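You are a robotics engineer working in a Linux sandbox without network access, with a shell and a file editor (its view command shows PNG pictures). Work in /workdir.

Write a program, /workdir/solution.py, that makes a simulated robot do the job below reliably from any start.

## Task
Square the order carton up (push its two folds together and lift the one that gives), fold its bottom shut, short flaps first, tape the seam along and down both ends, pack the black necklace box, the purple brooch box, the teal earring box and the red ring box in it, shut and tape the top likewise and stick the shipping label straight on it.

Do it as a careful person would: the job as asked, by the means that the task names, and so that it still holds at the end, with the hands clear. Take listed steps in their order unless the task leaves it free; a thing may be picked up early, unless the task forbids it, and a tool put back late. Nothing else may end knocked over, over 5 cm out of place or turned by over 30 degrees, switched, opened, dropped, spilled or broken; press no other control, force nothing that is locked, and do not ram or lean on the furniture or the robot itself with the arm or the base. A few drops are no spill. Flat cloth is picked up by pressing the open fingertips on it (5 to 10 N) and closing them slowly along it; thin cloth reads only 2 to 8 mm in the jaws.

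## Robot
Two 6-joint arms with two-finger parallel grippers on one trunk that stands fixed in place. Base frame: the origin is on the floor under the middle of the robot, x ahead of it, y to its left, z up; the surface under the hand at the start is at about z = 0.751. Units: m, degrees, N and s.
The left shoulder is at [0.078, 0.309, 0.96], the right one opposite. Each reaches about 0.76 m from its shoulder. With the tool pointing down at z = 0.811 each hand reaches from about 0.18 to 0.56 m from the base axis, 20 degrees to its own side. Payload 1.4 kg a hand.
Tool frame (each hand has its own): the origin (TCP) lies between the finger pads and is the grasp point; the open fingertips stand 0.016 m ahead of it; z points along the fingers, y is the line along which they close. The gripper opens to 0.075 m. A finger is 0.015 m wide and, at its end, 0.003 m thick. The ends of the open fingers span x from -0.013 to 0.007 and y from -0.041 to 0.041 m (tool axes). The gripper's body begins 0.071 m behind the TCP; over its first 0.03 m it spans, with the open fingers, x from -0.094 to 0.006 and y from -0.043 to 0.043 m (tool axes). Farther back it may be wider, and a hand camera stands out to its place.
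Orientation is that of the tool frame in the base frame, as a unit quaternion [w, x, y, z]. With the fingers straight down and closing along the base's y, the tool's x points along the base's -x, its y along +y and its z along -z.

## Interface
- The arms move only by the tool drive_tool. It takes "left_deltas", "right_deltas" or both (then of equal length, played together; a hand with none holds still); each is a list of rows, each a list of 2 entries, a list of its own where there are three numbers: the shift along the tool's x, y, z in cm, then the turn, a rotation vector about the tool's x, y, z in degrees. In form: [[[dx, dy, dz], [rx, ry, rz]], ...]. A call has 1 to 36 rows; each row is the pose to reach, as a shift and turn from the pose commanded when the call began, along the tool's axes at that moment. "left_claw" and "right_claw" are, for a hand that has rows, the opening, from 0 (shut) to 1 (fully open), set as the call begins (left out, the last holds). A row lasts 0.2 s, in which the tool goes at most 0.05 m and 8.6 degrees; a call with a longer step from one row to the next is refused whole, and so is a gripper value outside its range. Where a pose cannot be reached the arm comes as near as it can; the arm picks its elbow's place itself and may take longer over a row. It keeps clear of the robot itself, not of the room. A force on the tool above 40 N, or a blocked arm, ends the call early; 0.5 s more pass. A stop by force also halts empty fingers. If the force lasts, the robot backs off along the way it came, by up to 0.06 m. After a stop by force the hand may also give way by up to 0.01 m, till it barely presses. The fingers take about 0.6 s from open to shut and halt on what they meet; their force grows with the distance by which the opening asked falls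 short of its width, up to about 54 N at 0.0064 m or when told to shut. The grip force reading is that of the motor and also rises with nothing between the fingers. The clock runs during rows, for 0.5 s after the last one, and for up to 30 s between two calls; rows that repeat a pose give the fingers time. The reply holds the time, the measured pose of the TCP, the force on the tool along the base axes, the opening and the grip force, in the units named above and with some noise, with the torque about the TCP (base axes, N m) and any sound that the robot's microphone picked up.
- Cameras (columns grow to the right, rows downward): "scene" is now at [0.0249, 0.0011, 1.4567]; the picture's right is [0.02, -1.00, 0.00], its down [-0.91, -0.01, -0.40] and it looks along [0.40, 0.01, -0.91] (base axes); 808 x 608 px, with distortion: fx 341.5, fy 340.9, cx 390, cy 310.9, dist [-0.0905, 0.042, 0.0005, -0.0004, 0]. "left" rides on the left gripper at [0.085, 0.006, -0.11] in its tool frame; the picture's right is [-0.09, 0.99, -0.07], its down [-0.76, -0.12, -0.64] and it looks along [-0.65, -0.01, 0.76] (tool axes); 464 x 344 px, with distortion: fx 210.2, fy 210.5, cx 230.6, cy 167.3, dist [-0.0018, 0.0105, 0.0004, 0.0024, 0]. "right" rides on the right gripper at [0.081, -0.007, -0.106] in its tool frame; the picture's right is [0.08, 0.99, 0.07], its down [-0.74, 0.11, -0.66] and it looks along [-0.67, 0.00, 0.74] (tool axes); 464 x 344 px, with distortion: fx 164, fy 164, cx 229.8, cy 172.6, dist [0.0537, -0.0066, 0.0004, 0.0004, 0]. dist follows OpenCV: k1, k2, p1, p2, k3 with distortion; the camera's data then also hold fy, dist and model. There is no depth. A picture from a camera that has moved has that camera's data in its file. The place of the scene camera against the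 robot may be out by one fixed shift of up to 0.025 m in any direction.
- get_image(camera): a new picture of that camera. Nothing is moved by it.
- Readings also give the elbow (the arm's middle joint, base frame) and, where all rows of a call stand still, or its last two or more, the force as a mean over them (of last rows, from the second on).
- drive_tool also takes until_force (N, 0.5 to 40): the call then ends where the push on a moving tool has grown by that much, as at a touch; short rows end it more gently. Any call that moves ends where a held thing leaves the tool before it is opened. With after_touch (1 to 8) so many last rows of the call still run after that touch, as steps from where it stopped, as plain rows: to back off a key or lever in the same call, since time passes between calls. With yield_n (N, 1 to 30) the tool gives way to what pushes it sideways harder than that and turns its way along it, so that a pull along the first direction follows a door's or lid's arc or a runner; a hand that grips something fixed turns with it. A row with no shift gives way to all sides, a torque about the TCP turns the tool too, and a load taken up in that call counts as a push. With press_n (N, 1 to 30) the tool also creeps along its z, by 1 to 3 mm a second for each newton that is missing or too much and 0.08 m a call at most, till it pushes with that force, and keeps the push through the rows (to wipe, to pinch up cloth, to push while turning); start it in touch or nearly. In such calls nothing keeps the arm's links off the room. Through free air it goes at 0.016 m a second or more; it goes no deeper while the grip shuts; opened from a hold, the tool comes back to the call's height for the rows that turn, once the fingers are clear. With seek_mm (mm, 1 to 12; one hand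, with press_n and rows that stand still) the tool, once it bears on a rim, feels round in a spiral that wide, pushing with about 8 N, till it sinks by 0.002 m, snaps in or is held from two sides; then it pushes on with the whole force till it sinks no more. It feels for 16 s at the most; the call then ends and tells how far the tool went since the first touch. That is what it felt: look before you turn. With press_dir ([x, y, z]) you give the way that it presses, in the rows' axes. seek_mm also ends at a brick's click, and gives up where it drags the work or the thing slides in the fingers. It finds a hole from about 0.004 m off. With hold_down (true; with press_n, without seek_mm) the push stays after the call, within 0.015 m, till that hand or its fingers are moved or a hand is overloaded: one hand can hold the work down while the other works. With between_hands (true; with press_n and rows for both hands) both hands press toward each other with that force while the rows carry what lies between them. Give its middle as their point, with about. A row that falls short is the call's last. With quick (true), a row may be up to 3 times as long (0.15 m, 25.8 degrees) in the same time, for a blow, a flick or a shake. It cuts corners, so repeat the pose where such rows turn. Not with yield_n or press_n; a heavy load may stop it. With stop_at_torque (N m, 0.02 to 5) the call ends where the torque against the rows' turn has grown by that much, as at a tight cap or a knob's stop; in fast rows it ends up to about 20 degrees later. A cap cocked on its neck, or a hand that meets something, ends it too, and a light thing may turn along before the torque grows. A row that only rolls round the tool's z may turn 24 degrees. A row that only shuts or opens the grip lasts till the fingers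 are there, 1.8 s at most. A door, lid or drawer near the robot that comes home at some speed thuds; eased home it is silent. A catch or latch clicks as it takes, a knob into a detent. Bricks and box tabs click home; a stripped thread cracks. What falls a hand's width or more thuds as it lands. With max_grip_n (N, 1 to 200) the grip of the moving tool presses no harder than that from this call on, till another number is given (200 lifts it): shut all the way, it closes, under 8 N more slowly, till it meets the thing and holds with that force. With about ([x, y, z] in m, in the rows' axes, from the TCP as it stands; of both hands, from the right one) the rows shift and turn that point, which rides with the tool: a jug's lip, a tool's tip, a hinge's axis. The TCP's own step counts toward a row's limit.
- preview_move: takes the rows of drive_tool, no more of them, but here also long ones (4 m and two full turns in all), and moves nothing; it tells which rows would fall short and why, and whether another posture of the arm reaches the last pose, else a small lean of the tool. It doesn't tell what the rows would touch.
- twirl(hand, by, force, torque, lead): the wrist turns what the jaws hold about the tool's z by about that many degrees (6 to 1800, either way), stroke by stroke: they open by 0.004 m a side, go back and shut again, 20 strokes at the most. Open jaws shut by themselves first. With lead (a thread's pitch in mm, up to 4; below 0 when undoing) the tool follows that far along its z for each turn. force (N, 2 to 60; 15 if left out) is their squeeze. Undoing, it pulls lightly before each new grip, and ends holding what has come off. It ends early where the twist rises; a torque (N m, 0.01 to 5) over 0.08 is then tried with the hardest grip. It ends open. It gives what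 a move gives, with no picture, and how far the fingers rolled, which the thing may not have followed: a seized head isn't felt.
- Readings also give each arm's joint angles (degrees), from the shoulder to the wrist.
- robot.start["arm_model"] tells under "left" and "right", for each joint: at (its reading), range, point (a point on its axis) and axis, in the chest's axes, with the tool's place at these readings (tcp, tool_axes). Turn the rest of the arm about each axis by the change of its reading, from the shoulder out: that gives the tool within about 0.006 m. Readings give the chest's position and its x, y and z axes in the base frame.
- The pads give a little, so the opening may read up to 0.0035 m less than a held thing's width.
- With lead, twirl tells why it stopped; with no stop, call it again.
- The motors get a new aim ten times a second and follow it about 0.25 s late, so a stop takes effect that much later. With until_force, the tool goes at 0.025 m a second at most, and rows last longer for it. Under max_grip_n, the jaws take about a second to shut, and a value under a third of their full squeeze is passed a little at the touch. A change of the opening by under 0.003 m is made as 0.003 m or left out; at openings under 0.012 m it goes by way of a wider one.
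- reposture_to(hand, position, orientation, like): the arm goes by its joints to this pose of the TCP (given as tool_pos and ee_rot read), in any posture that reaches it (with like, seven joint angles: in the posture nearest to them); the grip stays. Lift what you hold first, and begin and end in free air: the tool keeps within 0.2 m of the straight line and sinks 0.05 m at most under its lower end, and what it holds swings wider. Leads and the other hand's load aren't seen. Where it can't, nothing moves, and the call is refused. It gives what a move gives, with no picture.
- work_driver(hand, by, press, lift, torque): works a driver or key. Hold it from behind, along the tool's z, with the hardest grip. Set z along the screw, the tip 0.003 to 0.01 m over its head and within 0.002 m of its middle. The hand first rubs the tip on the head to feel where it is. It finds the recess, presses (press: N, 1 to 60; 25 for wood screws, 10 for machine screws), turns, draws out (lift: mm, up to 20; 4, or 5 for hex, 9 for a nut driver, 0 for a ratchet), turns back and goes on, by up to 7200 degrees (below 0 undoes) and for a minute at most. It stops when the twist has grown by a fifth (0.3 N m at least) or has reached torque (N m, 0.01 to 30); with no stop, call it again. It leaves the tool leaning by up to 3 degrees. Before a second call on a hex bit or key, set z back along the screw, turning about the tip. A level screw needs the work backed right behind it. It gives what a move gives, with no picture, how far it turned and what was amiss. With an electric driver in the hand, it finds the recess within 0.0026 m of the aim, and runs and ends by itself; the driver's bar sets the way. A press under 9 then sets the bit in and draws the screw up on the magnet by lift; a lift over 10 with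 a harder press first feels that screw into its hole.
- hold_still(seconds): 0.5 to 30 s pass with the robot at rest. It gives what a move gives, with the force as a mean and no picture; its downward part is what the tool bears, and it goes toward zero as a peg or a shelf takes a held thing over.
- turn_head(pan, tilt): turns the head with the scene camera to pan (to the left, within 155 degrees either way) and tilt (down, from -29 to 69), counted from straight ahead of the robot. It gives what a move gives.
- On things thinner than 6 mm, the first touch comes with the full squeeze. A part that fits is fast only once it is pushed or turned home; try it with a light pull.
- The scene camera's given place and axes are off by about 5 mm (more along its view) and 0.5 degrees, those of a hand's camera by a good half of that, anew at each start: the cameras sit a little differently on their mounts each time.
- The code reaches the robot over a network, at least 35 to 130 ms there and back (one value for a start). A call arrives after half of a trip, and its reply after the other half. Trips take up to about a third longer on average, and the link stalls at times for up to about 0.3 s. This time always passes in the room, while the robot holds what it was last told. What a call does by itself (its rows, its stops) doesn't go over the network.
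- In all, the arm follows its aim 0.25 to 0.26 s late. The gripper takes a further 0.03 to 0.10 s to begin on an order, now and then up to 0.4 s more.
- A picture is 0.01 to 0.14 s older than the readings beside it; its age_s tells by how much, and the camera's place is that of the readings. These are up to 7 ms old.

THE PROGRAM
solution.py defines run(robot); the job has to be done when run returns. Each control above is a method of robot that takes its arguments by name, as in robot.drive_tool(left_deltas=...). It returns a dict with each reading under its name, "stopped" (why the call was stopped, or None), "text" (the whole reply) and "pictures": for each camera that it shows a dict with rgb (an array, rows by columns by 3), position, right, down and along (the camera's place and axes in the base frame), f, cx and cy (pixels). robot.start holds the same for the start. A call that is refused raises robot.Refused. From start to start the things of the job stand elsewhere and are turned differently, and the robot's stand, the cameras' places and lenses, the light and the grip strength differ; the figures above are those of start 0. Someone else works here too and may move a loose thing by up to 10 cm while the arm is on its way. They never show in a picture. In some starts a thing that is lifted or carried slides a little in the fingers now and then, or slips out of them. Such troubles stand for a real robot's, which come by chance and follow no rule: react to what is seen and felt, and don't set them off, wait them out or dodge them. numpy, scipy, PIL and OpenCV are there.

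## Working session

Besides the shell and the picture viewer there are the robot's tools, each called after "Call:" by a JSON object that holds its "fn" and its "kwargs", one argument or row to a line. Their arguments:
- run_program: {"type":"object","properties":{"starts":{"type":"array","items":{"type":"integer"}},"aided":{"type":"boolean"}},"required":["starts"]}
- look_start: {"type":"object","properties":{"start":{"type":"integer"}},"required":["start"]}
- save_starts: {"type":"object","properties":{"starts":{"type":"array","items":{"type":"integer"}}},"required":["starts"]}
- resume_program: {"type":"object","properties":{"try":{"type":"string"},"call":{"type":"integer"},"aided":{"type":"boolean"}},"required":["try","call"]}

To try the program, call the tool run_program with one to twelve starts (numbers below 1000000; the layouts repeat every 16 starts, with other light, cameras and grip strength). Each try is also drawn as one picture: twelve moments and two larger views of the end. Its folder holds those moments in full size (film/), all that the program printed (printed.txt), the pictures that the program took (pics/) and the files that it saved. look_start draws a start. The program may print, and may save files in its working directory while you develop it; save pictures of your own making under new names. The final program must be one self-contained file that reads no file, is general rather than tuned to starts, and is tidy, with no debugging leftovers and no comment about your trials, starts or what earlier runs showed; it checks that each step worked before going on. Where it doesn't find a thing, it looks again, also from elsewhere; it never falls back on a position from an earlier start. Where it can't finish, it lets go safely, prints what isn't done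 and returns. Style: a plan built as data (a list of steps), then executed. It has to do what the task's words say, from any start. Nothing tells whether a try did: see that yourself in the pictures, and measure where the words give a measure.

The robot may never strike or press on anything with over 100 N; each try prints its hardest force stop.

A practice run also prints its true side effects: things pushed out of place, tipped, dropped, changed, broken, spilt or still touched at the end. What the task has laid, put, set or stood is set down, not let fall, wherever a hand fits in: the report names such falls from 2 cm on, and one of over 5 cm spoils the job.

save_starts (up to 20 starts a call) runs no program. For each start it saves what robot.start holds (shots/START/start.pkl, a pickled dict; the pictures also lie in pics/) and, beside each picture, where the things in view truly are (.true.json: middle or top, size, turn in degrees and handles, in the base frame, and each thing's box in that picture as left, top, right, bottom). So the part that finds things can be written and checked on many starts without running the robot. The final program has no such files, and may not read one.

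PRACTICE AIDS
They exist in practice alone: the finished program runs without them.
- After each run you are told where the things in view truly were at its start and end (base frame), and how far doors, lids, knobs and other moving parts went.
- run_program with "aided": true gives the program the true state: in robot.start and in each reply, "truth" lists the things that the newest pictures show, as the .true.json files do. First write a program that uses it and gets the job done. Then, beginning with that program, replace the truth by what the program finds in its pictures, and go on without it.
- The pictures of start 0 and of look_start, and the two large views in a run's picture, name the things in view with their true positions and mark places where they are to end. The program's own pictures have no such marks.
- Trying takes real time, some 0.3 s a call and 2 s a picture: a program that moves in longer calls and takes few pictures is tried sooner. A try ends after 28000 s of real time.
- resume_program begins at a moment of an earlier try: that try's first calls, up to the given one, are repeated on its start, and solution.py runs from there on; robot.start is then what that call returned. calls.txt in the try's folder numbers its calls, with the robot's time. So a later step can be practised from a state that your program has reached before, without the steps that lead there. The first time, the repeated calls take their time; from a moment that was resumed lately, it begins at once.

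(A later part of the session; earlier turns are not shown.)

View /workdir/v/m.png

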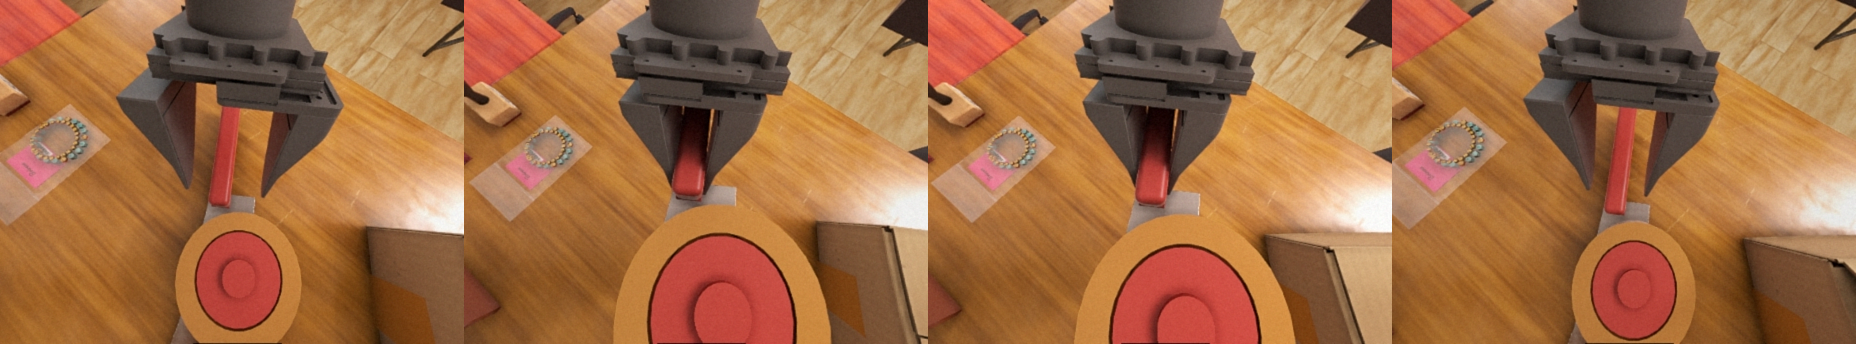

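```bash
cd /workdir && ls dev && wc -l dev/{kin,rig,cam,calib,room,dbg,job,flaps,tape,truesight,exp37}.py && cat dev/rig.py
```

```text
ba.py
ba2.py
calib.py
cam.py
dbg.py
dry.py
exp1.py
exp10.py
exp11.py
exp12.py
exp13.py
exp14.py
exp15.py
exp16.py
exp17.py
exp18.py
exp19.py
exp2.py
exp20.py
exp21.py
exp22.py
exp23.py
exp24.py
exp25.py
exp26.py
exp27.py
exp28.py
exp29.py
exp3.py
exp30.py
exp31.py
exp32.py
exp33.py
exp34.py
exp35.py
exp36.py
exp37.py
exp4.py
exp5.py
exp6.py
exp7.py
exp8.py
exp9.py
flaps.py
job.py
kin.py
lib.py
mont.py
parts.txt
prim.py
ref.py
rig.py
room.py
tape.py
tcal.py
truesight.py
  132 dev/kin.py
  261 dev/rig.py
  113 dev/cam.py
  115 dev/calib.py
  273 dev/room.py
  168 dev/dbg.py
   80 dev/job.py
  164 dev/flaps.py
  105 dev/tape.py
   23 dev/truesight.py
   10 dev/exp37.py
 1444 total


class Trouble(Exception):
    """A step cannot go on."""


def check(fine, otherwise):
    if not fine:
        raise Trouble(otherwise)


def blend(a, b, s):
    return a[0] + s * (b[0] - a[0]), from_rotvec(s * rotvec(b[1] @ a[1].T)) @ a[1]


def apart(a, b):
    return np.linalg.norm(a[0] - b[0]), math.degrees(math.acos(min(1, (np.sum(a[1] * b[1]) - 1) / 2)))


class Arm:
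    """One arm: its readings, what they mean in the room, and what to command to get somewhere.

    The joints have zero errors, sag and play (so the tool is not where it is read), and they
    stick (so the reading trails the command). Both are taken out here.
    """

    USUAL = np.array([0.0, 10, 95, 75, 0, 0])
    SAG = np.array([0.0, 0.045, 0.04, 0.5, 0.45, 0.0])
    PLAY = np.array([0.14, 0.03, 0.03, 0.03, 0.05, 0.05])
    STICK = np.array([0.24, 0.2, 0.21, 0.33, 0.36, 0.42])
    STICK_PER_NM = np.array([0.03, 0.066, 0.07, 0.15, 0.25, 0.2])
    GIVE = np.degrees(1 / np.array([80.0, 80, 80, 10, 10, 10]))

    def __init__(self, hand, start):
        self.hand = hand
        self.kin = Kinematics(hand)
        self.zero, self.shift = np.zeros(6), np.zeros(3)
        self.stick = np.ones(6)
        self.way = np.zeros(6)
        self.push, self.at = np.zeros(3), TIP
        self.weight, self.weight_at = 0.0, TIP
        self.read(start)
        model = start.get("arm_model")
        self.want = self.kin.from_reading(model[hand]["at"]) if model else self.q
        self.sent = self.kin.pose(self.want)
        self.claw = self.gap / FULL_GAP

    def read(self, reply):
        h = self.hand
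        self.q = self.kin.from_reading(reply[h + "_joint angles"])
        self.force = np.array(reply.get(h + "_mean force", reply[h + "_wrist_force"]), float)
        self.gap = reply[h + "_finger_gap"]

    def set_errors(self, zero, shift):
        """The joints' zero errors, and by how much the tool is misplaced in the usual posture."""
        self.zero = zero
        self.shift = shift + self.kin.pose(self.USUAL)[0] - self.kin.pose(self.USUAL + zero)[0]

    def true_pose(self, q, way):
        p, R = self.kin.pose(q + self.zero + self.SAG * self.kin.weight(q) - self.PLAY * way)
        return p + self.shift, R

    @property
    def pose(self):
        """Where the tool is."""
        return self.true_pose(self.bent, self.way)

    @property
    def bent(self):
        return self.q - self.SAG * self.strain(self.q, self.push)

    def strain(self, q, push):
        """Joint torques that bear the load and make the point `at` of the tool exert a force."""
        return self.levers(q, self.at) @ push + self.levers(q, self.weight_at)[:, 2] * self.weight

    def levers(self, q, point):
        p, R = self.kin.pose(q + self.zero)
        return self.kin.jacobian(q + self.zero, p + R @ point)[:3].T

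    @property
    def felt(self):
        """The force that the point `at` exerts, judged by how far the joints give."""
        lag = self.lag(self.q)
        torque = (self.kin.joints(*self.sent) - self.q - 0.7 * self.way * lag) / self.GIVE - self.strain(self.q, np.zeros(3))
        trust = self.GIVE / lag
        return np.linalg.lstsq(self.levers(self.q, self.at) * trust[:, None], torque * trust, rcond=None)[0]

    @property
    def aim(self):
        """Where the tool was told to be."""
        return self.true_pose(self.want, 0)

    def joints(self, pose):
        """The reading at which the tool truly has this pose."""
        q = self.kin.joints(pose[0] - self.shift, pose[1])
        if q[2] < self.kin.BEND:
            raise Trouble(f"the {self.hand} arm is too short for a move")
        return q - self.zero - self.SAG * self.kin.weight(q)

    def margin(self, pose):
        return self.kin.margin(pose[0] - self.shift, pose[1], self.zero)

    def lag(self, q):
        return self.stick * (self.STICK + self.STICK_PER_NM * np.abs(self.kin.weight(q) - self.strain(q, self.push)))

    def ahead(self, q, push):
        """The joint angles to command so that the soft joints come to q while the tool pushes."""
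        return q + (self.GIVE + self.SAG) * self.strain(q, push)

    def commands(self, path, pushes=None):
        """Poses to command so that the readings follow a path of joint angles while the tool pushes."""
        poses = []
        for q, self.push in zip(path, pushes or [self.push] * len(path)):
            self.way = np.clip(self.way + (q - self.want) / 0.08, -1, 1)
            self.want = q
            lead = self.ahead(q, self.push) + self.way * (self.lag(q) + self.PLAY)
            within = np.clip(lead, self.kin.LOW + 0.3, self.kin.HIGH - 0.3)
            if np.abs(within - lead).max() > 4:
                raise Trouble(f"a joint of the {self.hand} arm would pass its end")
            poses.append(self.kin.pose(within))
        return poses


class Rig:
    """Moves of both arms, given as true poses in the base frame."""

    def __init__(self, robot):
        self.robot = robot
        self.arm = {h: Arm(h, robot.start) for h in HANDS}
        self.mount = {c: np.zeros(6) for c in ("scene",) + HANDS}
        self.reply = robot.start

    def take(self, reply):
        self.reply = reply
        for arm in self.arm.values():
            arm.read(reply)
        return reply

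    def send(self, poses, claws, **options):
        """One call of drive_tool. Returns why it was stopped, or None."""
        for h, path in poses.items():
            p0, R0 = self.arm[h].sent
            options[h + "_deltas"] = [[(100 * R0.T @ (p - p0)).tolist(), rotvec(R0.T @ R).tolist()] for p, R in path]
            if h in claws:
                options[h + "_claw"] = self.arm[h].claw = float(np.clip(claws[h], 0, 1))
            if any(d > 0.049 or a > 8.5 for d, a in map(apart, [(p0, R0)] + path, path)):
                options["quick"] = True
        reply = self.take(self.robot.drive_tool(**options))
        for h, path in poses.items():
            self.arm[h].sent = path[-1]
        after_call(self, options, reply)
        stopped = reply["stopped"] or ("out of reach" in reply["text"] and "out of reach") or None
        if stopped:
            for h in poses:
                self.regain(h)
        return stopped

    def regain(self, hand):
        """After a stop the commanded pose is unknown: command the present one afresh."""
        arm = self.arm[hand]
        arm.want, arm.way, arm.push = arm.q, np.zeros(6), np.zeros(3)
        arm.sent = arm.kin.pose(arm.q)
        try:
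            self.take(self.robot.reposture_to(hand=hand, position=arm.sent[0].tolist(), orientation=to_quat(arm.sent[1]),
                                              like=list(self.reply[hand + "_joint angles"])))
            after_call(self, {hand + "_deltas": 0}, self.reply)
        except self.robot.Refused as e:
            log("regain refused", e)

    def play(self, paths, claws=None, push=None, **options):
        """Follow lists of joint angles, one per row."""
        n = max(len(path) for path in paths.values())
        before = {h: (self.arm[h].want, self.arm[h].way, self.arm[h].push) for h in paths}
        try:
            poses = {h: self.arm[h].commands(list(path) + [path[-1]] * (n - len(path)), (push or {}).get(h)) for h, path in paths.items()}
        except Trouble:
            for h, state in before.items():
                self.arm[h].want, self.arm[h].way, self.arm[h].push = state
            raise
        for i in range(0, n, 36):
            stopped = self.send({h: path[i:i + 36] for h, path in poses.items()}, {} if i else claws or {}, **options)
            if stopped:
                return stopped
        return None

    def line(self, goals, step=0.025, claws=None, rest=0, spin=7.5, push=None, **options):
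        """Straight moves through lists of poses; the hands pass their k-th poses together.

        push gives the force that a hand exerts at each pose, or at the last one.
        """
        goals = {h: g if isinstance(g, list) else [g] for h, g in goals.items()}
        legs = max(len(g) for g in goals.values())
        goals = {h: [self.arm[h].aim] + g + g[-1:] * (legs - len(g)) for h, g in goals.items()}
        rows = [max(1, *(math.ceil(max(d / step, a / spin) - 0.05) for d, a in (apart(*g[k:k + 2]) for g in goals.values())))
                for k in range(legs)]
        marks = [(k, (i + 1) / n) for k, n in enumerate(rows) for i in range(n)] + [(legs - 1, 1.0)] * rest
        paths = {h: [self.arm[h].joints(blend(g[k], g[k + 1], s)) for k, s in marks] for h, g in goals.items()}
        pushes = {}
        for h, force in (push or {}).items():
            if isinstance(force, list):
                force = [self.arm[h].push] + force
                pushes[h] = [force[k] + s * (force[k + 1] - force[k]) for k, s in marks]
            else:
                pushes[h] = list(np.linspace(self.arm[h].push, force, len(marks) + 1)[1:])
        return self.play(paths, claws, pushes, **options)

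    def swing(self, goals, claws=None, step=0.05, spin=16):
        """Moves through free air that are straight in the joints; goals are poses or joint angles."""
        goals = {h: g if isinstance(g, list) else [g] for h, g in goals.items()}
        paths = {h: [self.arm[h].want] for h in goals}
        for k in range(max(len(g) for g in goals.values())):
            to = {h: g[min(k, len(g) - 1)] for h, g in goals.items()}
            to = {h: self.arm[h].joints(g) if isinstance(g, tuple) else g for h, g in to.items()}
            n = 1
            for h in goals:
                poses = [self.arm[h].kin.pose(q) for q in np.linspace(paths[h][-1], to[h], 7)]
                n = max(n, *(math.ceil(6 * max(d / step, a / spin)) for d, a in map(apart, poses, poses[1:])))
            for h in goals:
                paths[h] += list(np.linspace(paths[h][-1], to[h], n + 1)[1:])
        return self.play({h: path[1:] for h, path in paths.items()}, claws)

    def settle(self, *hands, within=0.0012, tries=2):
        """In free air, take out what sticking joints have left of the last move."""
        for _ in range(tries):
            poses = {}
            for h in hands:
                arm = self.arm[h]
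                miss = arm.want + arm.PLAY * arm.way - arm.q
                if np.linalg.norm(arm.kin.pose(arm.q + miss)[0] - arm.kin.pose(arm.q)[0]) > within:
                    lag, lead = arm.lag(arm.q), arm.kin.joints(*arm.sent) - arm.q
                    moving = np.abs(miss) > 0.08
                    way = np.sign(miss)
                    lead = np.where(moving, miss + np.where(lead * way > 0.6 * lag, lead, 0.85 * way * lag), lead)
                    poses[h] = [arm.kin.pose(np.clip(arm.q + np.clip(lead, -2.5, 2.5), arm.kin.LOW + 0.3, arm.kin.HIGH - 0.3))]
            if not poses or self.send(poses, {}):
                return

    def grip(self, claws, rows=1, **options):
        return self.send({h: [self.arm[h].sent] * rows for h in claws}, claws, **options)

    def look(self, camera):
        """A picture, with the camera's place put right."""
        reply = self.robot.get_image(camera=camera)
        view = View(reply["pictures"][camera])
        view.camera = camera
        if camera in HANDS:
            view.reading = self.arm[camera].bent, self.arm[camera].way
        self.correct(view)
        after_look(self, view, reply)
        return view

    def correct(self, view):
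        p, R = view.given
        slip = self.mount[view.camera]
        p, R = p + R @ slip[:3], R @ from_rotvec(slip[3:])
        if view.camera in HANDS:
            arm, (q, way) = self.arm[view.camera], view.reading
            (p0, R0), (p1, R1) = arm.kin.pose(q), arm.true_pose(q, way)
            p, R = p1 + R1 @ R0.T @ (p - p0), R1 @ R0.T @ R
            view.tool = p1, R1
        view.p, view.R = p, R
```

```bash
cd /workdir && cat dev/job.py dev/tape.py dev/truesight.py dev/exp37.py
```

```text
# ---------------------------------------------------------------- the job's state and common moves

DOWN = frame(-Z, x=-X)
LEVEL = np.array([1.0, 1.0, 0.0])
NONE = np.zeros(3)
PARK = {"left": np.array([25.0, 0, 95, 70, 0, 0]), "right": np.array([-45.0, 0, 95, 70, 0, 0])}
WORK_YAW = -46.0


def bearing(v):
    return math.degrees(math.atan2(v[1], v[0]))


def other_hand(hand):
    return HANDS[1 - HANDS.index(hand)]


def raised(pose, by):
    return pose[0] + by * Z, pose[1]


def backed(pose, by):
    return pose[0] - by * pose[1][:, 2], pose[1]


def leaning(way, pitch):
    """Axes of a hand that points down and, by some degrees, along a level direction."""
    return turn(cross(way, Z), pitch) @ frame(-Z, x=-way)


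def touch(point, toward, R, gap=0.0):
    """The pose in which the fingertips' foremost corner in a direction lies at a point."""
    n = np.tanh(8 * toward @ R)
    return point - R @ [0.0075 * n[0] - 0.0005, (gap / 2 + 0.003) * n[1], TIP[2]], R


class Job:
    """The robot, what it knows of the room, and the moves that all steps share."""

    def __init__(self, robot):
        self.rig = Rig(robot)
        self.arm = self.rig.arm
        self.room = self.carton = self.gun = self.gun_home = self.bench = None

    def move(self, goals, **options):
        """Straight moves, given as poses by hand or as a list of such."""
        if isinstance(goals, list):
            goals = {h: [g[h] for g in goals] for h in goals[0]}
        push = {h: self.arm[h].push for h in goals}
        stopped = self.rig.line(goals, **options)
        if stopped and "left the tool" in stopped and not any(len(self.room.load[h]) for h in goals):
            push.update(options.get("push", {}))
            goals, push = ({h: v[-1] if isinstance(v, list) else v for h, v in by_hand.items()} for by_hand in (goals, push))
            stopped = self.rig.line(goals, **{**options, "push": push})
        check(not stopped, f"a move was stopped ({stopped})")

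    def go(self, hand, goal, gap=None):
        self.room.go(hand, goal, None if gap is None else gap / FULL_GAP)

    def jaws(self, hands, gap, **options):
        self.rig.grip({h: gap / FULL_GAP for h in ([hands] if isinstance(hands, str) else hands)}, **options)

    def bear(self, **forces):
        """Change what the hands push with, where they are."""
        self.move({h: self.arm[h].aim for h in forces}, rest=2, push=forces)

    def park(self, *hands):
        for hand in hands or HANDS:
            if np.abs(self.arm[hand].want - PARK[hand]).max() > 3:
                self.go(hand, PARK[hand])

    def heard(self, sound):
        return sound in self.rig.reply["text"].partition("heard")[2].partition("\n")[0]

    def expect(self, carton):
        self.carton = carton
        self.room.things["carton"] = carton.blocks()
        return carton


# ---------------------------------------------------------------- taping

GUN_GRASP = np.array([-0.078, -0.025, -0.008]), turn(Y, -25) @ frame(-Z, x=X)
GUN_WEIGHT, HOLD_DOWN = 4.0, 20.0

# The roller's way: along the seam from its middle, height over the lid, the gun's tilt,
# the push along and up, and the length of a row.
UP_THE_FIRST_END = [(-0.121, -0.062, 85, 0, 0, 0.01), (-0.121, -0.06, 85, 2.5, 0.3, 0.001), (-0.121, -0.056, 85, 4.7, 0.5, 0.001),
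                    (-0.121, -0.05, 85, 4.7, 0.5, 0.003), (-0.121, -0.04, 85, 4.7, 0.5, 0.003), (-0.121, -0.025, 85, 4.7, 0.5, 0.003),
                    (-0.121, -0.008, 85, 4.7, 0.5, 0.005), (-0.121, -0.005, 85, 0.5, 0.5, 0.001), (-0.122, 0.014, 85, 0, 0.8, 0.005),
                    (-0.099, 0.014, 85, 0.4, 0, 0.005), (-0.096, 0.011, 85, 0.4, -4.8, 0.001), (-0.008, 0.011, 80, 0.4, -5.2, 0.007)]
ALONG_THE_REST = [(0.097, 0.011, 42, 0.3, -5, 0.01), (0.1, 0.011, 41, 0.3, -0.5, 0.002), (0.126, 0.014, 36, 0.5, 0, 0.006),
                  (0.126, -0.012, 33, 0, -0.5, 0.006)]
DOWN_THE_OTHER_END = [(0.12, -0.012, 33, -5, -0.3, 0.0015), (0.12, -0.068, 33, -5, -0.6, 0.005)]


def take_gun(job):
    room, arm = job.room, job.arm["right"]
    for _ in range(4):
        gun = job.gun
        poses = [(gun.at(GUN_GRASP[0]), turn(Z, askew) @ gun.R @ GUN_GRASP[1]) for askew in range(35)]
        pose = max(poses, key=lambda p: min(3, arm.margin(p), arm.margin(raised(p, 0.07))))
        job.go("right", raised(pose, 0.07), 0.06)
        if np.linalg.norm(see_gun(job).at(GUN_GRASP[0]) - pose[0]) < 0.005:
            break
    job.move({"right": pose}, step=0.015)
    job.jaws("right", 0, rows=4, max_grip_n=200)
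    check(0.018 < arm.gap < 0.028, "the tape gun's handle is not between the fingers")
    arm.weight, arm.weight_at = GUN_WEIGHT, GUN_GRASP[1].T @ ([-0.005, -0.012, 0] - GUN_GRASP[0])
    room.carry("right", "gun")
    job.move({"right": raised(pose, 0.1)}, step=0.015)


def tape_seam(job):
    """Roll the tape up one end, along the seam and down the other end, and cut it there."""
    room, c, left, right = job.room, job.carton, job.arm["left"], job.arm["right"]
    way, across, lid = -c.R[:, 0], c.R[:, 1], c.p + (DEPTH / 2 + 0.002) * Z
    held = see_held_gun(job)
    right.at = held.at(Gun.ROLLER)

    def roller(s, z, tilt, *_):
        nose = turn(across, tilt) @ -way
        R = np.c_[nose, cross(nose, across), -across] @ held.R.T
        return lid + s * way + z * Z - R @ right.at, R

    def roll(rows):
        for row in rows:
            job.move({"right": roller(*row)}, step=row[5], push={"right": row[3] * way + row[4] * Z})
            p, R = right.pose; d = p + R @ right.at - lid; a = (R @ held.R)[:, 0]
            log('   roller s %.0f c %.0f z %.0f tilt %.0f' % (1000 * d @ way, 1000 * d @ across, 1000 * d[2], math.degrees(math.atan2(-a[2], -a @ way))), 'F', np.round([right.felt @ way, right.felt @ across, right.felt[2]], 1))

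    def beside(x):
        return touch(lid + 0.056 * across + x[2] * way, -Z, turn(Z, x[0]) @ leaning(-across, x[1]) @ turn(Z, x[3]))

    cut = (0.12, -0.068, 54)
    swept = [room.balls("right", right.ahead(right.joints(roller(*row)), NONE)) for row in (*ALONG_THE_REST, cut)]
    blocks = np.vstack([room.blocks(["carton"]), block(lid + 0.15 * Z, c.R, [0.7, 0.05, 0.3])])

    def hindrance(x):
        cost = room.squeeze({"left": beside(x)}, 0, blocks, snug=c.blocks())
        if cost > 8:
            return cost + 8
        arm = link_balls(left.kin, left.ahead(left.joints(beside(x)), -14 * Z))
        return cost + 4 * max(0, 1 - min(room.between(arm, balls) for balls in swept) / 0.02) ** 2

    x, _ = tune(hindrance, [45, 70, 0.03, 0], [12, 6, 0.004, 15], 5, 15)
    job.go("right", roller(-0.15, -0.062, 85))
    job.bear(left=-HOLD_DOWN * Z)
    roll(UP_THE_FIRST_END)
    job.bear(left=NONE, right=-6 * Z)
    job.move({"left": [raised(left.aim, 0.015), raised(beside(x), 0.015), beside(x)]}, step=0.015, claws={"left": 0})
    job.bear(left=-7 * Z)
    roll(ALONG_THE_REST)
    job.bear(left=2 * way - HOLD_DOWN * Z)
    roll(DOWN_THE_OTHER_END)
    job.rig.look('scene')
    for tilt in (42, 50, 57):
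        roll([(*cut[:2], tilt, -3.5, 0, 0.006)])
        if job.heard("snap"):
            break
    roll([(0.15, -0.06, tilt, 0, 0, 0.008)])
    job.bear(left=NONE)
    job.move({"left": (left.aim[0] + 0.04 * (Z + across), left.aim[1])})
    roll([(0.16, 0.05, tilt, 0, 0, 0.025)])
    right.at = TIP


def put_gun_back(job):
    room, arm, home = job.room, job.arm["right"], job.gun_home
    held = see_held_gun(job)
    middle = np.array([-0.039, 0, 0])
    poses = [(home.at(middle) - R @ held.at(middle), R) for R in (turn(Z, askew) @ home.R @ held.R.T for askew in range(25))]
    pose = max(poses, key=lambda p: min(3, arm.margin(p), arm.margin(raised(p, 0.07))))
    job.go("right", raised(pose, 0.07))
    job.move({"right": raised(pose, 0.004)}, step=0.015)
    arm.weight = 0.0
    job.move({"right": pose}, rest=1)
    job.jaws("right", 0.045)
    room.drop("right")
    job.move({"right": raised(pose, 0.07)})
    job.gun = Gun(pose[0] + pose[1] @ held.p, pose[1] @ held.R)
    see_gun(job)
    job.park()

WORK = ['top']
def is_dry(job): return hasattr(type(getattr(job.rig.robot, '_r', job.rig.robot)), 'DRY')
def see_carton(job, **k):
    job.rig.look('scene')
    if is_dry(job): return job.carton
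    c = true_carton(job.rig, WORK[0])
    if c.R[1, 0] > 0 and c.R[2, 2] > 0.9: c = Carton(c.p, c.R @ turn(Z, 180), c.skew, c.flaps[:, [2, 3, 0, 1]])
    log('  carton', c.p, '%.1f' % bearing(c.R[:, 0]), c.skew, c.flaps[0])
    return job.expect(c)
def see_gun(job):
    job.rig.look('right'); job.gun = true_gun(); job.room.things['gun'] = job.gun.blocks(); return job.gun
def see_held_gun(job):
    job.rig.look('right')
    return Gun(-GUN_GRASP[1].T @ GUN_GRASP[0], GUN_GRASP[1].T)
def resumed(robot, run, n, base=(7, 40), boxes=True):
    g, ex = restore(robot, run, n, base); job = Job.__new__(Job); job.rig = g; job.arm = g.arm
    job.room = true_room(g, ex['z0'])
    if not boxes: job.room.things = {k: v for k, v in job.room.things.items() if not k.endswith('box') or 'gift' in k}
    if 'c' in ex: job.expect(Carton(**ex['c']))
    job.gun = job.gun_home = true_gun()
    return job
def mark(job, name): checkpoint(job.rig, name, z0=job.room.level, c=job.carton.__dict__)
def run(robot):
    job = resumed(robot, 51, 313, boxes=False)
    try:
      for f, a in ((shift_carton, ([0.475, -0.21], WORK_YAW)), (fold_short_flaps, ()), (trap_short_flaps, ()), (fold_long_flaps, ()), (take_gun, ()), (tape_seam, ()), (put_gun_back, ())):
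        t = time.process_time(); f(job, *a); mark(job, f.__name__ + ' %.1f' % (time.process_time() - t))
      c = see_carton(job); u = c.R[:, 0]
      peek(job.rig, job.room, 'right', c.p + 0.2 * u + 0.15 * Z - 0.04 * c.R[:, 1], c.p + 0.1 * u); job.park('right')
      peek(job.rig, job.room, 'left', c.p - 0.22 * u + 0.15 * Z, c.p - 0.1 * u); job.park('left'); mark(job, 'seen')
    except Trouble as e: log('TROUBLE', e)
    bye(job.rig)
```

```bash
cd /workdir && cat dev/dbg.py && sed -n '/^class Gun/,$p' dev/room.py && cat dev/cam.py
```

```text
import os, pickle, time, json
np.set_printoptions(precision=3, suppress=True, linewidth=200)
_LOG = open('log.txt', 'w') if '/runs/' in os.getcwd() else None
_CALLS = []
TRUTH = {}
_N = [0, 0]
def log(*a):
    print(*a, file=_LOG, flush=True)
FRESH = []
def note_truth(reply):
    if sum('flap' in t['name'] for t in reply.get('truth') or []) >= 2: FRESH[:] = reply['truth']
    for t in reply.get('truth') or []:
        TRUTH[t['name']] = t
_LAST = {}
def carton_state(reply):
    s = []
    for t in reply.get('truth') or []:
        n = t['name']
        if n in ('order carton back wall', 'order carton right wall') and any(o['name'] == 'order carton left wall' for o in reply['truth']): continue
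        if 'now' in t: w = '%s=%s' % (''.join(w[0] for w in n.split()[2:]) if 'back' not in n else 'k' + ''.join(w[0] for w in n.split()[3:]), ('%.1f' if 1 < abs(t['now']) < 4 else '%.0f') % t['now']); w = w.replace('=-0', '=0')
        elif n == 'order carton': w = 'C%s y%g t%g' % (t['centre'], t['yaw'], t['tilt'])
        elif n in ('red tape gun', 'shipping label'): w = '%s%s y%g t%g' % (n.split()[-1], t['centre'], t['yaw'], t['tilt'])
        else: continue
        if _LAST.get(n, w.split('=')[0] + '=0') != w: s.append(w.replace(', ', ','))
        _LAST[n] = w
    return ' '.join(sorted(s))
class Counted:
    def __init__(s, robot, n0=0): s._r = robot; s.start = robot.start; s.Refused = robot.Refused; _N[0] = n0
    def __getattr__(s, k):
        f = getattr(s._r, k)
        def g(**kw):
            _N[0] += 1
            return f(**kw)
        return g
def _i(v): return '[' + ' '.join('%d' % round(x) for x in v) + ']'
def after_call(rig, call, reply):
    if not _LOG: return
    note_truth(reply)
    _CALLS.append(dict(n=_N[0], call=call, reply={k: v for k, v in reply.items() if k != 'pictures'}, arms={h: dict(a.__dict__, kin=None) for h, a in rig.arm.items()}))
    with open('calls.pkl', 'ab') as f: pickle.dump(_CALLS[-1], f)
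    s = '#%d t=%.0f' % (_N[0], reply['clock'])
    for h, a in rig.arm.items():
        if h + '_deltas' in call:
            s += ' %s%s e%s f%s g%.1f' % (h[0], _i(1000 * a.pose[0]), _i(1000 * (a.pose[0] - a.aim[0])), _i(a.felt), 1000 * a.gap)
    extra = [l for l in reply['text'].split('\n') if not l.startswith(('left_', 'right_', 'clock', 'chest', 'head pan', 'left joints', 'right joints'))]
    log(s, ' / '.join(extra), carton_state(reply))
def after_look(rig, view, reply):
    if not _LOG: return
    note_truth(reply)
    name = '%03d%s' % (_N[0], view.camera[0])
    cv2.imwrite(name + '.png', np.ascontiguousarray(view.rgb[..., ::-1]))
    pickle.dump(dict(view=dict(view.__dict__, rgb=None), truth=reply.get('truth'), arms={h: dict(a.__dict__, kin=None) for h, a in rig.arm.items()}), open(name + '.pkl', 'wb'))
    log('PIC', name, carton_state(reply))
def checkpoint(rig, name, **extra):
    if not _LOG: return
    pickle.dump(dict(n=_N[0], mount=rig.mount, arms={h: dict(a.__dict__, kin=None) for h, a in rig.arm.items()}, truth=TRUTH, extra=extra), open('ck%d.pk' % _N[0], 'wb'))
    log('CHECKPOINT', name, _N[0])
def restore(robot, run, n, base=(7, 40)):
    import glob
    f = glob.glob('/workdir/runs/%03d_*/ck%d.pk' % (run, n))
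    d = pickle.load(open((f or glob.glob('/workdir/runs/%03d_*/ck%d.pk' % base))[0], 'rb'))
    if not f:
        f = open(glob.glob('/workdir/runs/%03d_*/calls.pkl' % run)[0], 'rb')
        while True:
            c = pickle.load(f); d['truth'].update({t['name']: t for t in c['reply'].get('truth') or []})
            if c['n'] == n: d['arms'] = c['arms']; break
    r = Counted(robot, n)
    if 'left_joint angles' not in r.start: r.start = r.hold_still(seconds=0.5)
    rig = Rig(r); rig.mount = d['mount']; TRUTH.update(d['truth'])
    for h, a in rig.arm.items(): a.__dict__.update({k: v for k, v in d['arms'][h].items() if k != 'kin'})
    if hasattr(type(robot), 'DRY'): robot.adopt(rig, d['truth'])
    return rig, d['extra']
DOWN = frame(-Z, -X)
def lean(hand, p, pitch, roll=0):
    """tool leaning out in the arm's own plane"""
    d = np.array(p)[:2] - Kinematics(hand).base[:2]
    return turn(Z, math.degrees(math.atan2(d[1], d[0]))) @ turn(Y, -pitch) @ DOWN @ turn(Z, roll)
def wall(): return TRUTH['order carton left wall']['now']
OFF = np.array([-.0035, .0005, -.0025])
def folds(z0):
    T = TRUTH
    u = turn(Z, T['order carton']['yaw']) @ X; v = np.cross(Z, u)
    A = np.array(T['order carton']['centre']) + OFF - 0.105 * u; A[2] = z0
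    return A, u, v
def wait(g, s):
    r = g.take(g.robot.hold_still(seconds=s)); note_truth(r); log('wait', s, carton_state(r))
def bye(g):
    g.robot.turn_head(pan=150, tilt=-25)
def vp(arm, eye, target, low=0.8, off=22):
    best = None
    for r in range(0, 360, 10):
        d = np.array(target) - eye
        R = turn(d, r) @ frame(d, x=[0.3, 0.2, 1]) @ turn(Y, off); pose = np.array(eye) - R @ [0.083, 0, -0.108], R
        m = min(arm.margin(pose), 30) - abs(arm.joints(pose)[5]) * 0.05 if arm.margin(pose) > 0 else -99
        if pose[0][2] > low and (best is None or m > best[0]): best = m, pose
    if best[0] < 0: log('VP margin', best[0], eye)
    return best[1]
def piv(n): return np.array(TRUTH['order carton ' + n]['pivot']) + OFF
def axis(n): return unit(TRUTH['order carton ' + n]['axis'])
def true_carton(g, work='bottom'):
    """carton from the truth in the last reply"""
    T = {t['name'][13:]: t for t in FRESH or TRUTH.values() if 'pivot' in t}
    names = ['front', 'right', 'back', 'left']; th = 90
    for n in ('left wall', 'right wall', 'back wall'):
        if n in T: th = T[n]['now'] if n[0] != 'b' else 180 - T[n]['now']
    m = Carton([0, 0, 0], np.eye(3), th); a, b, P, Q = [], [], [], []
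    for i, s in enumerate(names):
        if s + ' wall' in T: a.append(Z); b.append(T[s + ' wall']['axis'])
        for e, en in enumerate(('bottom', 'top')):
            n = f'{s} {en} flap'
            m.flaps[e, i] = TRUTH.get('order carton ' + n, {'now': 0})['now']
            if n in T: a.append(m.side(i)[1] * (2 * e - 1)); b.append(T[n]['axis']); P.append(m.hinge(i, e)); Q.append(T[n]['pivot'])
    P, Q = np.array(P), np.array(Q)
    R = Rot.align_vectors(np.vstack([b, 10 * (Q - Q.mean(0))]), np.vstack([a, 10 * (P - P.mean(0))]))[0].as_matrix()
    p = Q.mean(0) - R @ P.mean(0) + OFF
    if work == 'bottom': return Carton(p, R, th, m.flaps)
    return Carton(p, R @ turn(X, 180), 180 - th, m.flaps[::-1][:, [2, 1, 0, 3]])
def true_gun():
    t = TRUTH['red tape gun']; R = turn(Z, t['yaw'])
    return Gun(np.array(t['centre']) + OFF + R @ [0.039, 0.008, 0], R)
def true_room(g, z0):
    room = Room(g, z0)
    for n, t in TRUTH.items():
        if 'size' in t and (n.endswith(' box') or 'label' in n): room.things[n] = [block(np.array(t['centre']) + OFF, turn(Z, t.get('yaw', 0)), t['size'])]
    if 'red tape gun' in TRUTH: room.things['gun'] = true_gun().blocks()
    room.things['back'] = [block([TRUTH['label feeder']['centre'][0] + 0.31, 0, z0 + 0.2], np.eye(3), [0.4, 2, 0.4])]
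    return room
def bearing(v): return math.degrees(math.atan2(v[1], v[0]))
def sweep(g, ps, **k): return g.line({h: [p[h] for p in ps] for h in ps[0]}, **{'step': 0.02, **k})
def peek(g, room, h, eye, target):
    A = g.arm[h]; blocks = room.blocks(); other = room.other(h)
    def cost(q):
        if (q < A.kin.LOW + 6).any() or (q > A.kin.HIGH - 6).any() or q[2] < 25: return 1e4
        p, R = A.true_pose(q, 0); e = p + R @ [0.083, 0, -0.108]; d = R @ turn(Y, -25) @ Z
        b = room.balls(h, q); k = min((distances(b[:, :3], blocks) - b[:, 3]).min(), room.between(b, other))
        return np.sum((e - eye) ** 2) / 0.02 ** 2 + np.sum((d - unit(target - e)) ** 2) / 0.08 ** 2 + 300 * max(0, 1 - k / 0.035) ** 2
    q, k = tune(cost, A.USUAL, [40, 30, 35, 50, 50, 70], 16, 60); log('peek', q, k)
    room.go(h, q); g.robot.hold_still(seconds=0.5); return g.look(h)
import sys
_tune, _squeeze, _WHY = tune, Room.squeeze, [None]
def tune(cost, usual, spread, *a, **k):
    x, c = _tune(cost, usual, spread, *a, **k); _WHY[0] = []
    if c > 0.7: cost(x)
    why, _WHY[0] = _WHY[0], None; f = sys._getframe(1)
    log('  tune', f.f_code.co_name, '[' + ' '.join('%.3g' % v if abs(v) < 1 else '%.0f' % v for v in np.round(x, 3)) + ']', '%.1f' % c, ' '.join('%d:%s' % (i, w) for i, w in enumerate(why) if w))
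    return x, c
def _why(room, poses, gap, blocks, want=0.02, snug=None):
    c = _squeeze(room, poses, gap, blocks, want, snug)
    if _WHY[0] is not None:
        s, sh = [], []
        for h, pose in poses.items() if c > 0.4 else ():
            m = room.rig.arm[h].margin(pose)
            if m < 9: s.append('%sm%.0f' % (h[0], m))
            if m <= 0: continue
            b = room.balls(h, room.rig.arm[h].joints(pose), gap[h] if isinstance(gap, dict) else gap); sh.append(b)
            d = (distances(b[:, :3], blocks) - b[:, 3]).min()
            if d < 0.7 * want: s.append('%s>%s%.0f' % (h[0], min(room.things, key=lambda n: abs((distances(b[:, :3], np.array(room.things[n])) - b[:, 3]).min() - d))[:5], 1000 * d))
            if snug is not None:
                back = TIP[2] - (b[:, :3] - pose[0]) @ pose[1][:, 2]; e = np.clip(np.abs(back) / 4 - 0.007, -0.005, 0.012) + b[:, 3] - distances(b[:, :3], snug); i = e.argmax()
                if e[i] > 0.003: s.append('%ssnug%.0f@%.0f' % (h[0], 1000 * (distances(b[i:i + 1, :3], snug)[0] - b[i, 3]), 1000 * back[i]))
        if len(sh) == 2 and room.between(*sh) < 0.018: s.append('arms%.0f' % (1000 * room.between(*sh)))
        _WHY[0].append(','.join(s))
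    return c
Room.squeeze = _why
if not _LOG:
    def check(fine, otherwise):
        if not fine: log('  (check:', otherwise + ')')
class Gun:
    """The tape gun. Its origin is the middle of the roll; x runs from the handle to the nose, z to the hub."""

    ROLLER, TEETH, HANDLE = np.array([0.1025, -0.0585, 0]), np.array([0.093, -0.033, 0]), np.array([-0.125, -0.025, 0])

    def __init__(self, p, R):
        self.p, self.R = p, R

    def at(self, local):
        return self.p + self.R @ local

    def blocks(self):
        return np.array([block(self.at(self.HANDLE), self.R, [0.135, 0.024, 0.04]),
                         block(self.at([0.072, -0.035, 0]), self.R @ turn(Z, -38), [0.1, 0.034, 0.058])]
                        + [block(self.p, self.R @ turn(Z, a), [0.105, 0.052, 0.058]) for a in (0, 45, 90, 135)])


class View:
    """One picture with its lens and its place."""

    def __init__(self, pic):
        self.rgb = np.ascontiguousarray(pic["rgb"], np.uint8)
        self.p = np.array(pic["position"], float)
        u, _, vt = np.linalg.svd(np.column_stack([pic["right"], pic["down"], pic["along"]]))
        self.R = u @ vt
        self.given = self.p, self.R
        self.f = np.array([pic["f"], pic.get("fy", pic["f"])], float)
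        self.c = np.array([pic["cx"], pic["cy"]], float)
        self.dist = np.array(pic.get("dist", np.zeros(5)), float)

    def project(self, points):
        """Pixels of points; those behind or far beside the camera land far outside the picture."""
        local = (np.asarray(points, float) - self.p) @ self.R
        depth = np.maximum(local[..., 2], 1e-3)
        x, y = local[..., 0] / depth, local[..., 1] / depth
        k1, k2, p1, p2, k3 = self.dist
        r2 = np.minimum(x * x + y * y, 3.5)
        s = 1 + r2 * (k1 + r2 * (k2 + r2 * k3))
        a, b = np.clip(x, -2, 2), np.clip(y, -2, 2)
        return np.stack([x * s + 2 * p1 * a * b + p2 * (r2 + 2 * a * a),
                         y * s + p1 * (r2 + 2 * b * b) + 2 * p2 * a * b], -1) * self.f + self.c

    def rays(self, pixels):
        pixels = np.asarray(pixels, float)
        K = np.array([[self.f[0], 0, self.c[0]], [0, self.f[1], self.c[1]], [0, 0, 1]])
        n = cv2.undistortPointsIter(pixels.reshape(-1, 1, 2), K, self.dist, None, None, (cv2.TERM_CRITERIA_COUNT, 25, 0))
        return (np.c_[n.reshape(-1, 2), np.ones(len(n))] @ self.R.T).reshape(pixels.shape[:-1] + (3,))

    def on_level(self, pixels, z):
        d = self.rays(pixels)
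        return self.p + d * ((z - self.p[2]) / d[..., 2:])

    def inside(self, pixels, border=2):
        h, w = self.rgb.shape[:2]
        return ((pixels[..., 0] >= border) & (pixels[..., 0] < w - 1 - border)
                & (pixels[..., 1] >= border) & (pixels[..., 1] < h - 1 - border))


def sample(image, pixels):
    """Image values between the pixels."""
    grid = np.asarray(pixels, np.float32)
    flat = grid.reshape(-1, grid.shape[-2], 2)
    return cv2.remap(image, flat, None, cv2.INTER_LINEAR, borderMode=cv2.BORDER_REPLICATE).reshape(grid.shape[:-1] + image.shape[2:])


def colour_planes(view):
    """The picture as lightness and two colour differences, which shadows change little."""
    if not hasattr(view, "planes"):
        r, g, b = np.log(cv2.GaussianBlur(view.rgb.astype(np.float32), (0, 0), 0.6) + 12).transpose(2, 0, 1)
        view.planes = np.dstack([0.3 * r + 0.5 * g + 0.2 * b, r - g, (r + g) / 2 - b])
    return view.planes


def strung(segments, counts=None, spacing=0.005):
    """Points along segments (n x 2 x 3), their directions, and how many each segment got."""
    segments = np.asarray(segments, float)
    runs = segments[:, 1] - segments[:, 0]
    lengths = np.linalg.norm(runs, axis=1)
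    if counts is None:
        counts = np.maximum(1, np.round(lengths / spacing)).astype(int)
    owner = np.repeat(np.arange(len(counts)), counts)
    share = (np.arange(len(owner)) - np.repeat(np.cumsum(counts) - counts, counts) + 0.5) / counts[owner]
    return segments[owner, 0] + share[:, None] * runs[owner], (runs / lengths[:, None])[owner], counts


def edge_profile(view, points, directions, reach, mix):
    """How sharply the picture changes across the expected edges, within reach pixels of them."""
    pixels = view.project(points)
    along = view.project(points + 1e-4 * directions) - pixels
    along /= np.linalg.norm(along, axis=1, keepdims=True) + 1e-12
    normal = along[:, ::-1] * [1, -1]
    offsets = np.arange(-reach - 1, reach + 1.1, 0.5)
    strip = pixels[:, None] + offsets[:, None] * normal[:, None]
    values = sum(sample(colour_planes(view), strip + s * along[:, None]) for s in (-1.2, 0, 1.2)) / 3
    return pixels, normal, offsets[2:-2], np.linalg.norm((values[:, 4:] - values[:, :-4]) * mix, axis=2)


def fit_edges(views, model, x, spread, reaches=(6, 4, 3, 2, 2), seen=None, mix=(1, 2, 2), faint=0.05, spacing=0.005):
    """Move a wire model onto the pictures' edges.

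    model(x, view) gives the segments, seen(x, view, points) which points of them show.
    Returns the parameters and the share of visible points that lie on an edge.
    """
    x, spread = np.array(x, float), np.array(spread, float)
    first, share = x.copy(), 0.0
    for reach in reaches:
        slopes, misses, weights = [], [], []
        for view in views:
            points, directions, counts = strung(model(x, view), spacing=spacing)
            pixels, normal, offsets, strength = edge_profile(view, points, directions, reach, mix)
            rows = np.arange(len(points))
            inner = strength[:, 1:-1]
            peaks = np.where((inner >= strength[:, :-2]) & (inner >= strength[:, 2:]), inner, 0)
            k = (np.sqrt(peaks) * np.exp(-0.5 * (offsets[1:-1] / reach) ** 2)).argmax(1)
            low, top, high = strength[rows, k], strength[rows, k + 1], strength[rows, k + 2]
            shown = view.inside(pixels) & (seen(x, view, points) if seen else True)
            moved = [view.project(strung(model(x + 0.01 * e, view), counts)[0]) - pixels for e in np.diag(spread)]
            slopes.append(100 * np.sum(np.array(moved) * normal, 2).T[shown])
            misses.append((offsets[k + 1] + np.clip(0.25 * (high - low) / (2 * top - low - high + 1e-9), -0.25, 0.25))[shown])
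            weights.append(np.clip(peaks[rows, k] / faint - 1, 0, 1)[shown])
        slope, miss, weight = np.vstack(slopes), np.concatenate(misses), np.concatenate(weights)
        step = np.zeros(len(x))
        for scale in (reach, reach / 2, reach / 3, reach / 4):
            w = weight / (1 + ((miss - slope @ step) / scale) ** 2) ** 2 / 2
            step = np.linalg.solve((slope.T * w) @ slope + np.eye(len(x)), (slope.T * w) @ miss - (x - first) / spread)
        x += step * spread
        share = float(np.sum(weight * (np.abs(miss - slope @ step) < 1)) / max(len(miss), 12))
    return x, share
```

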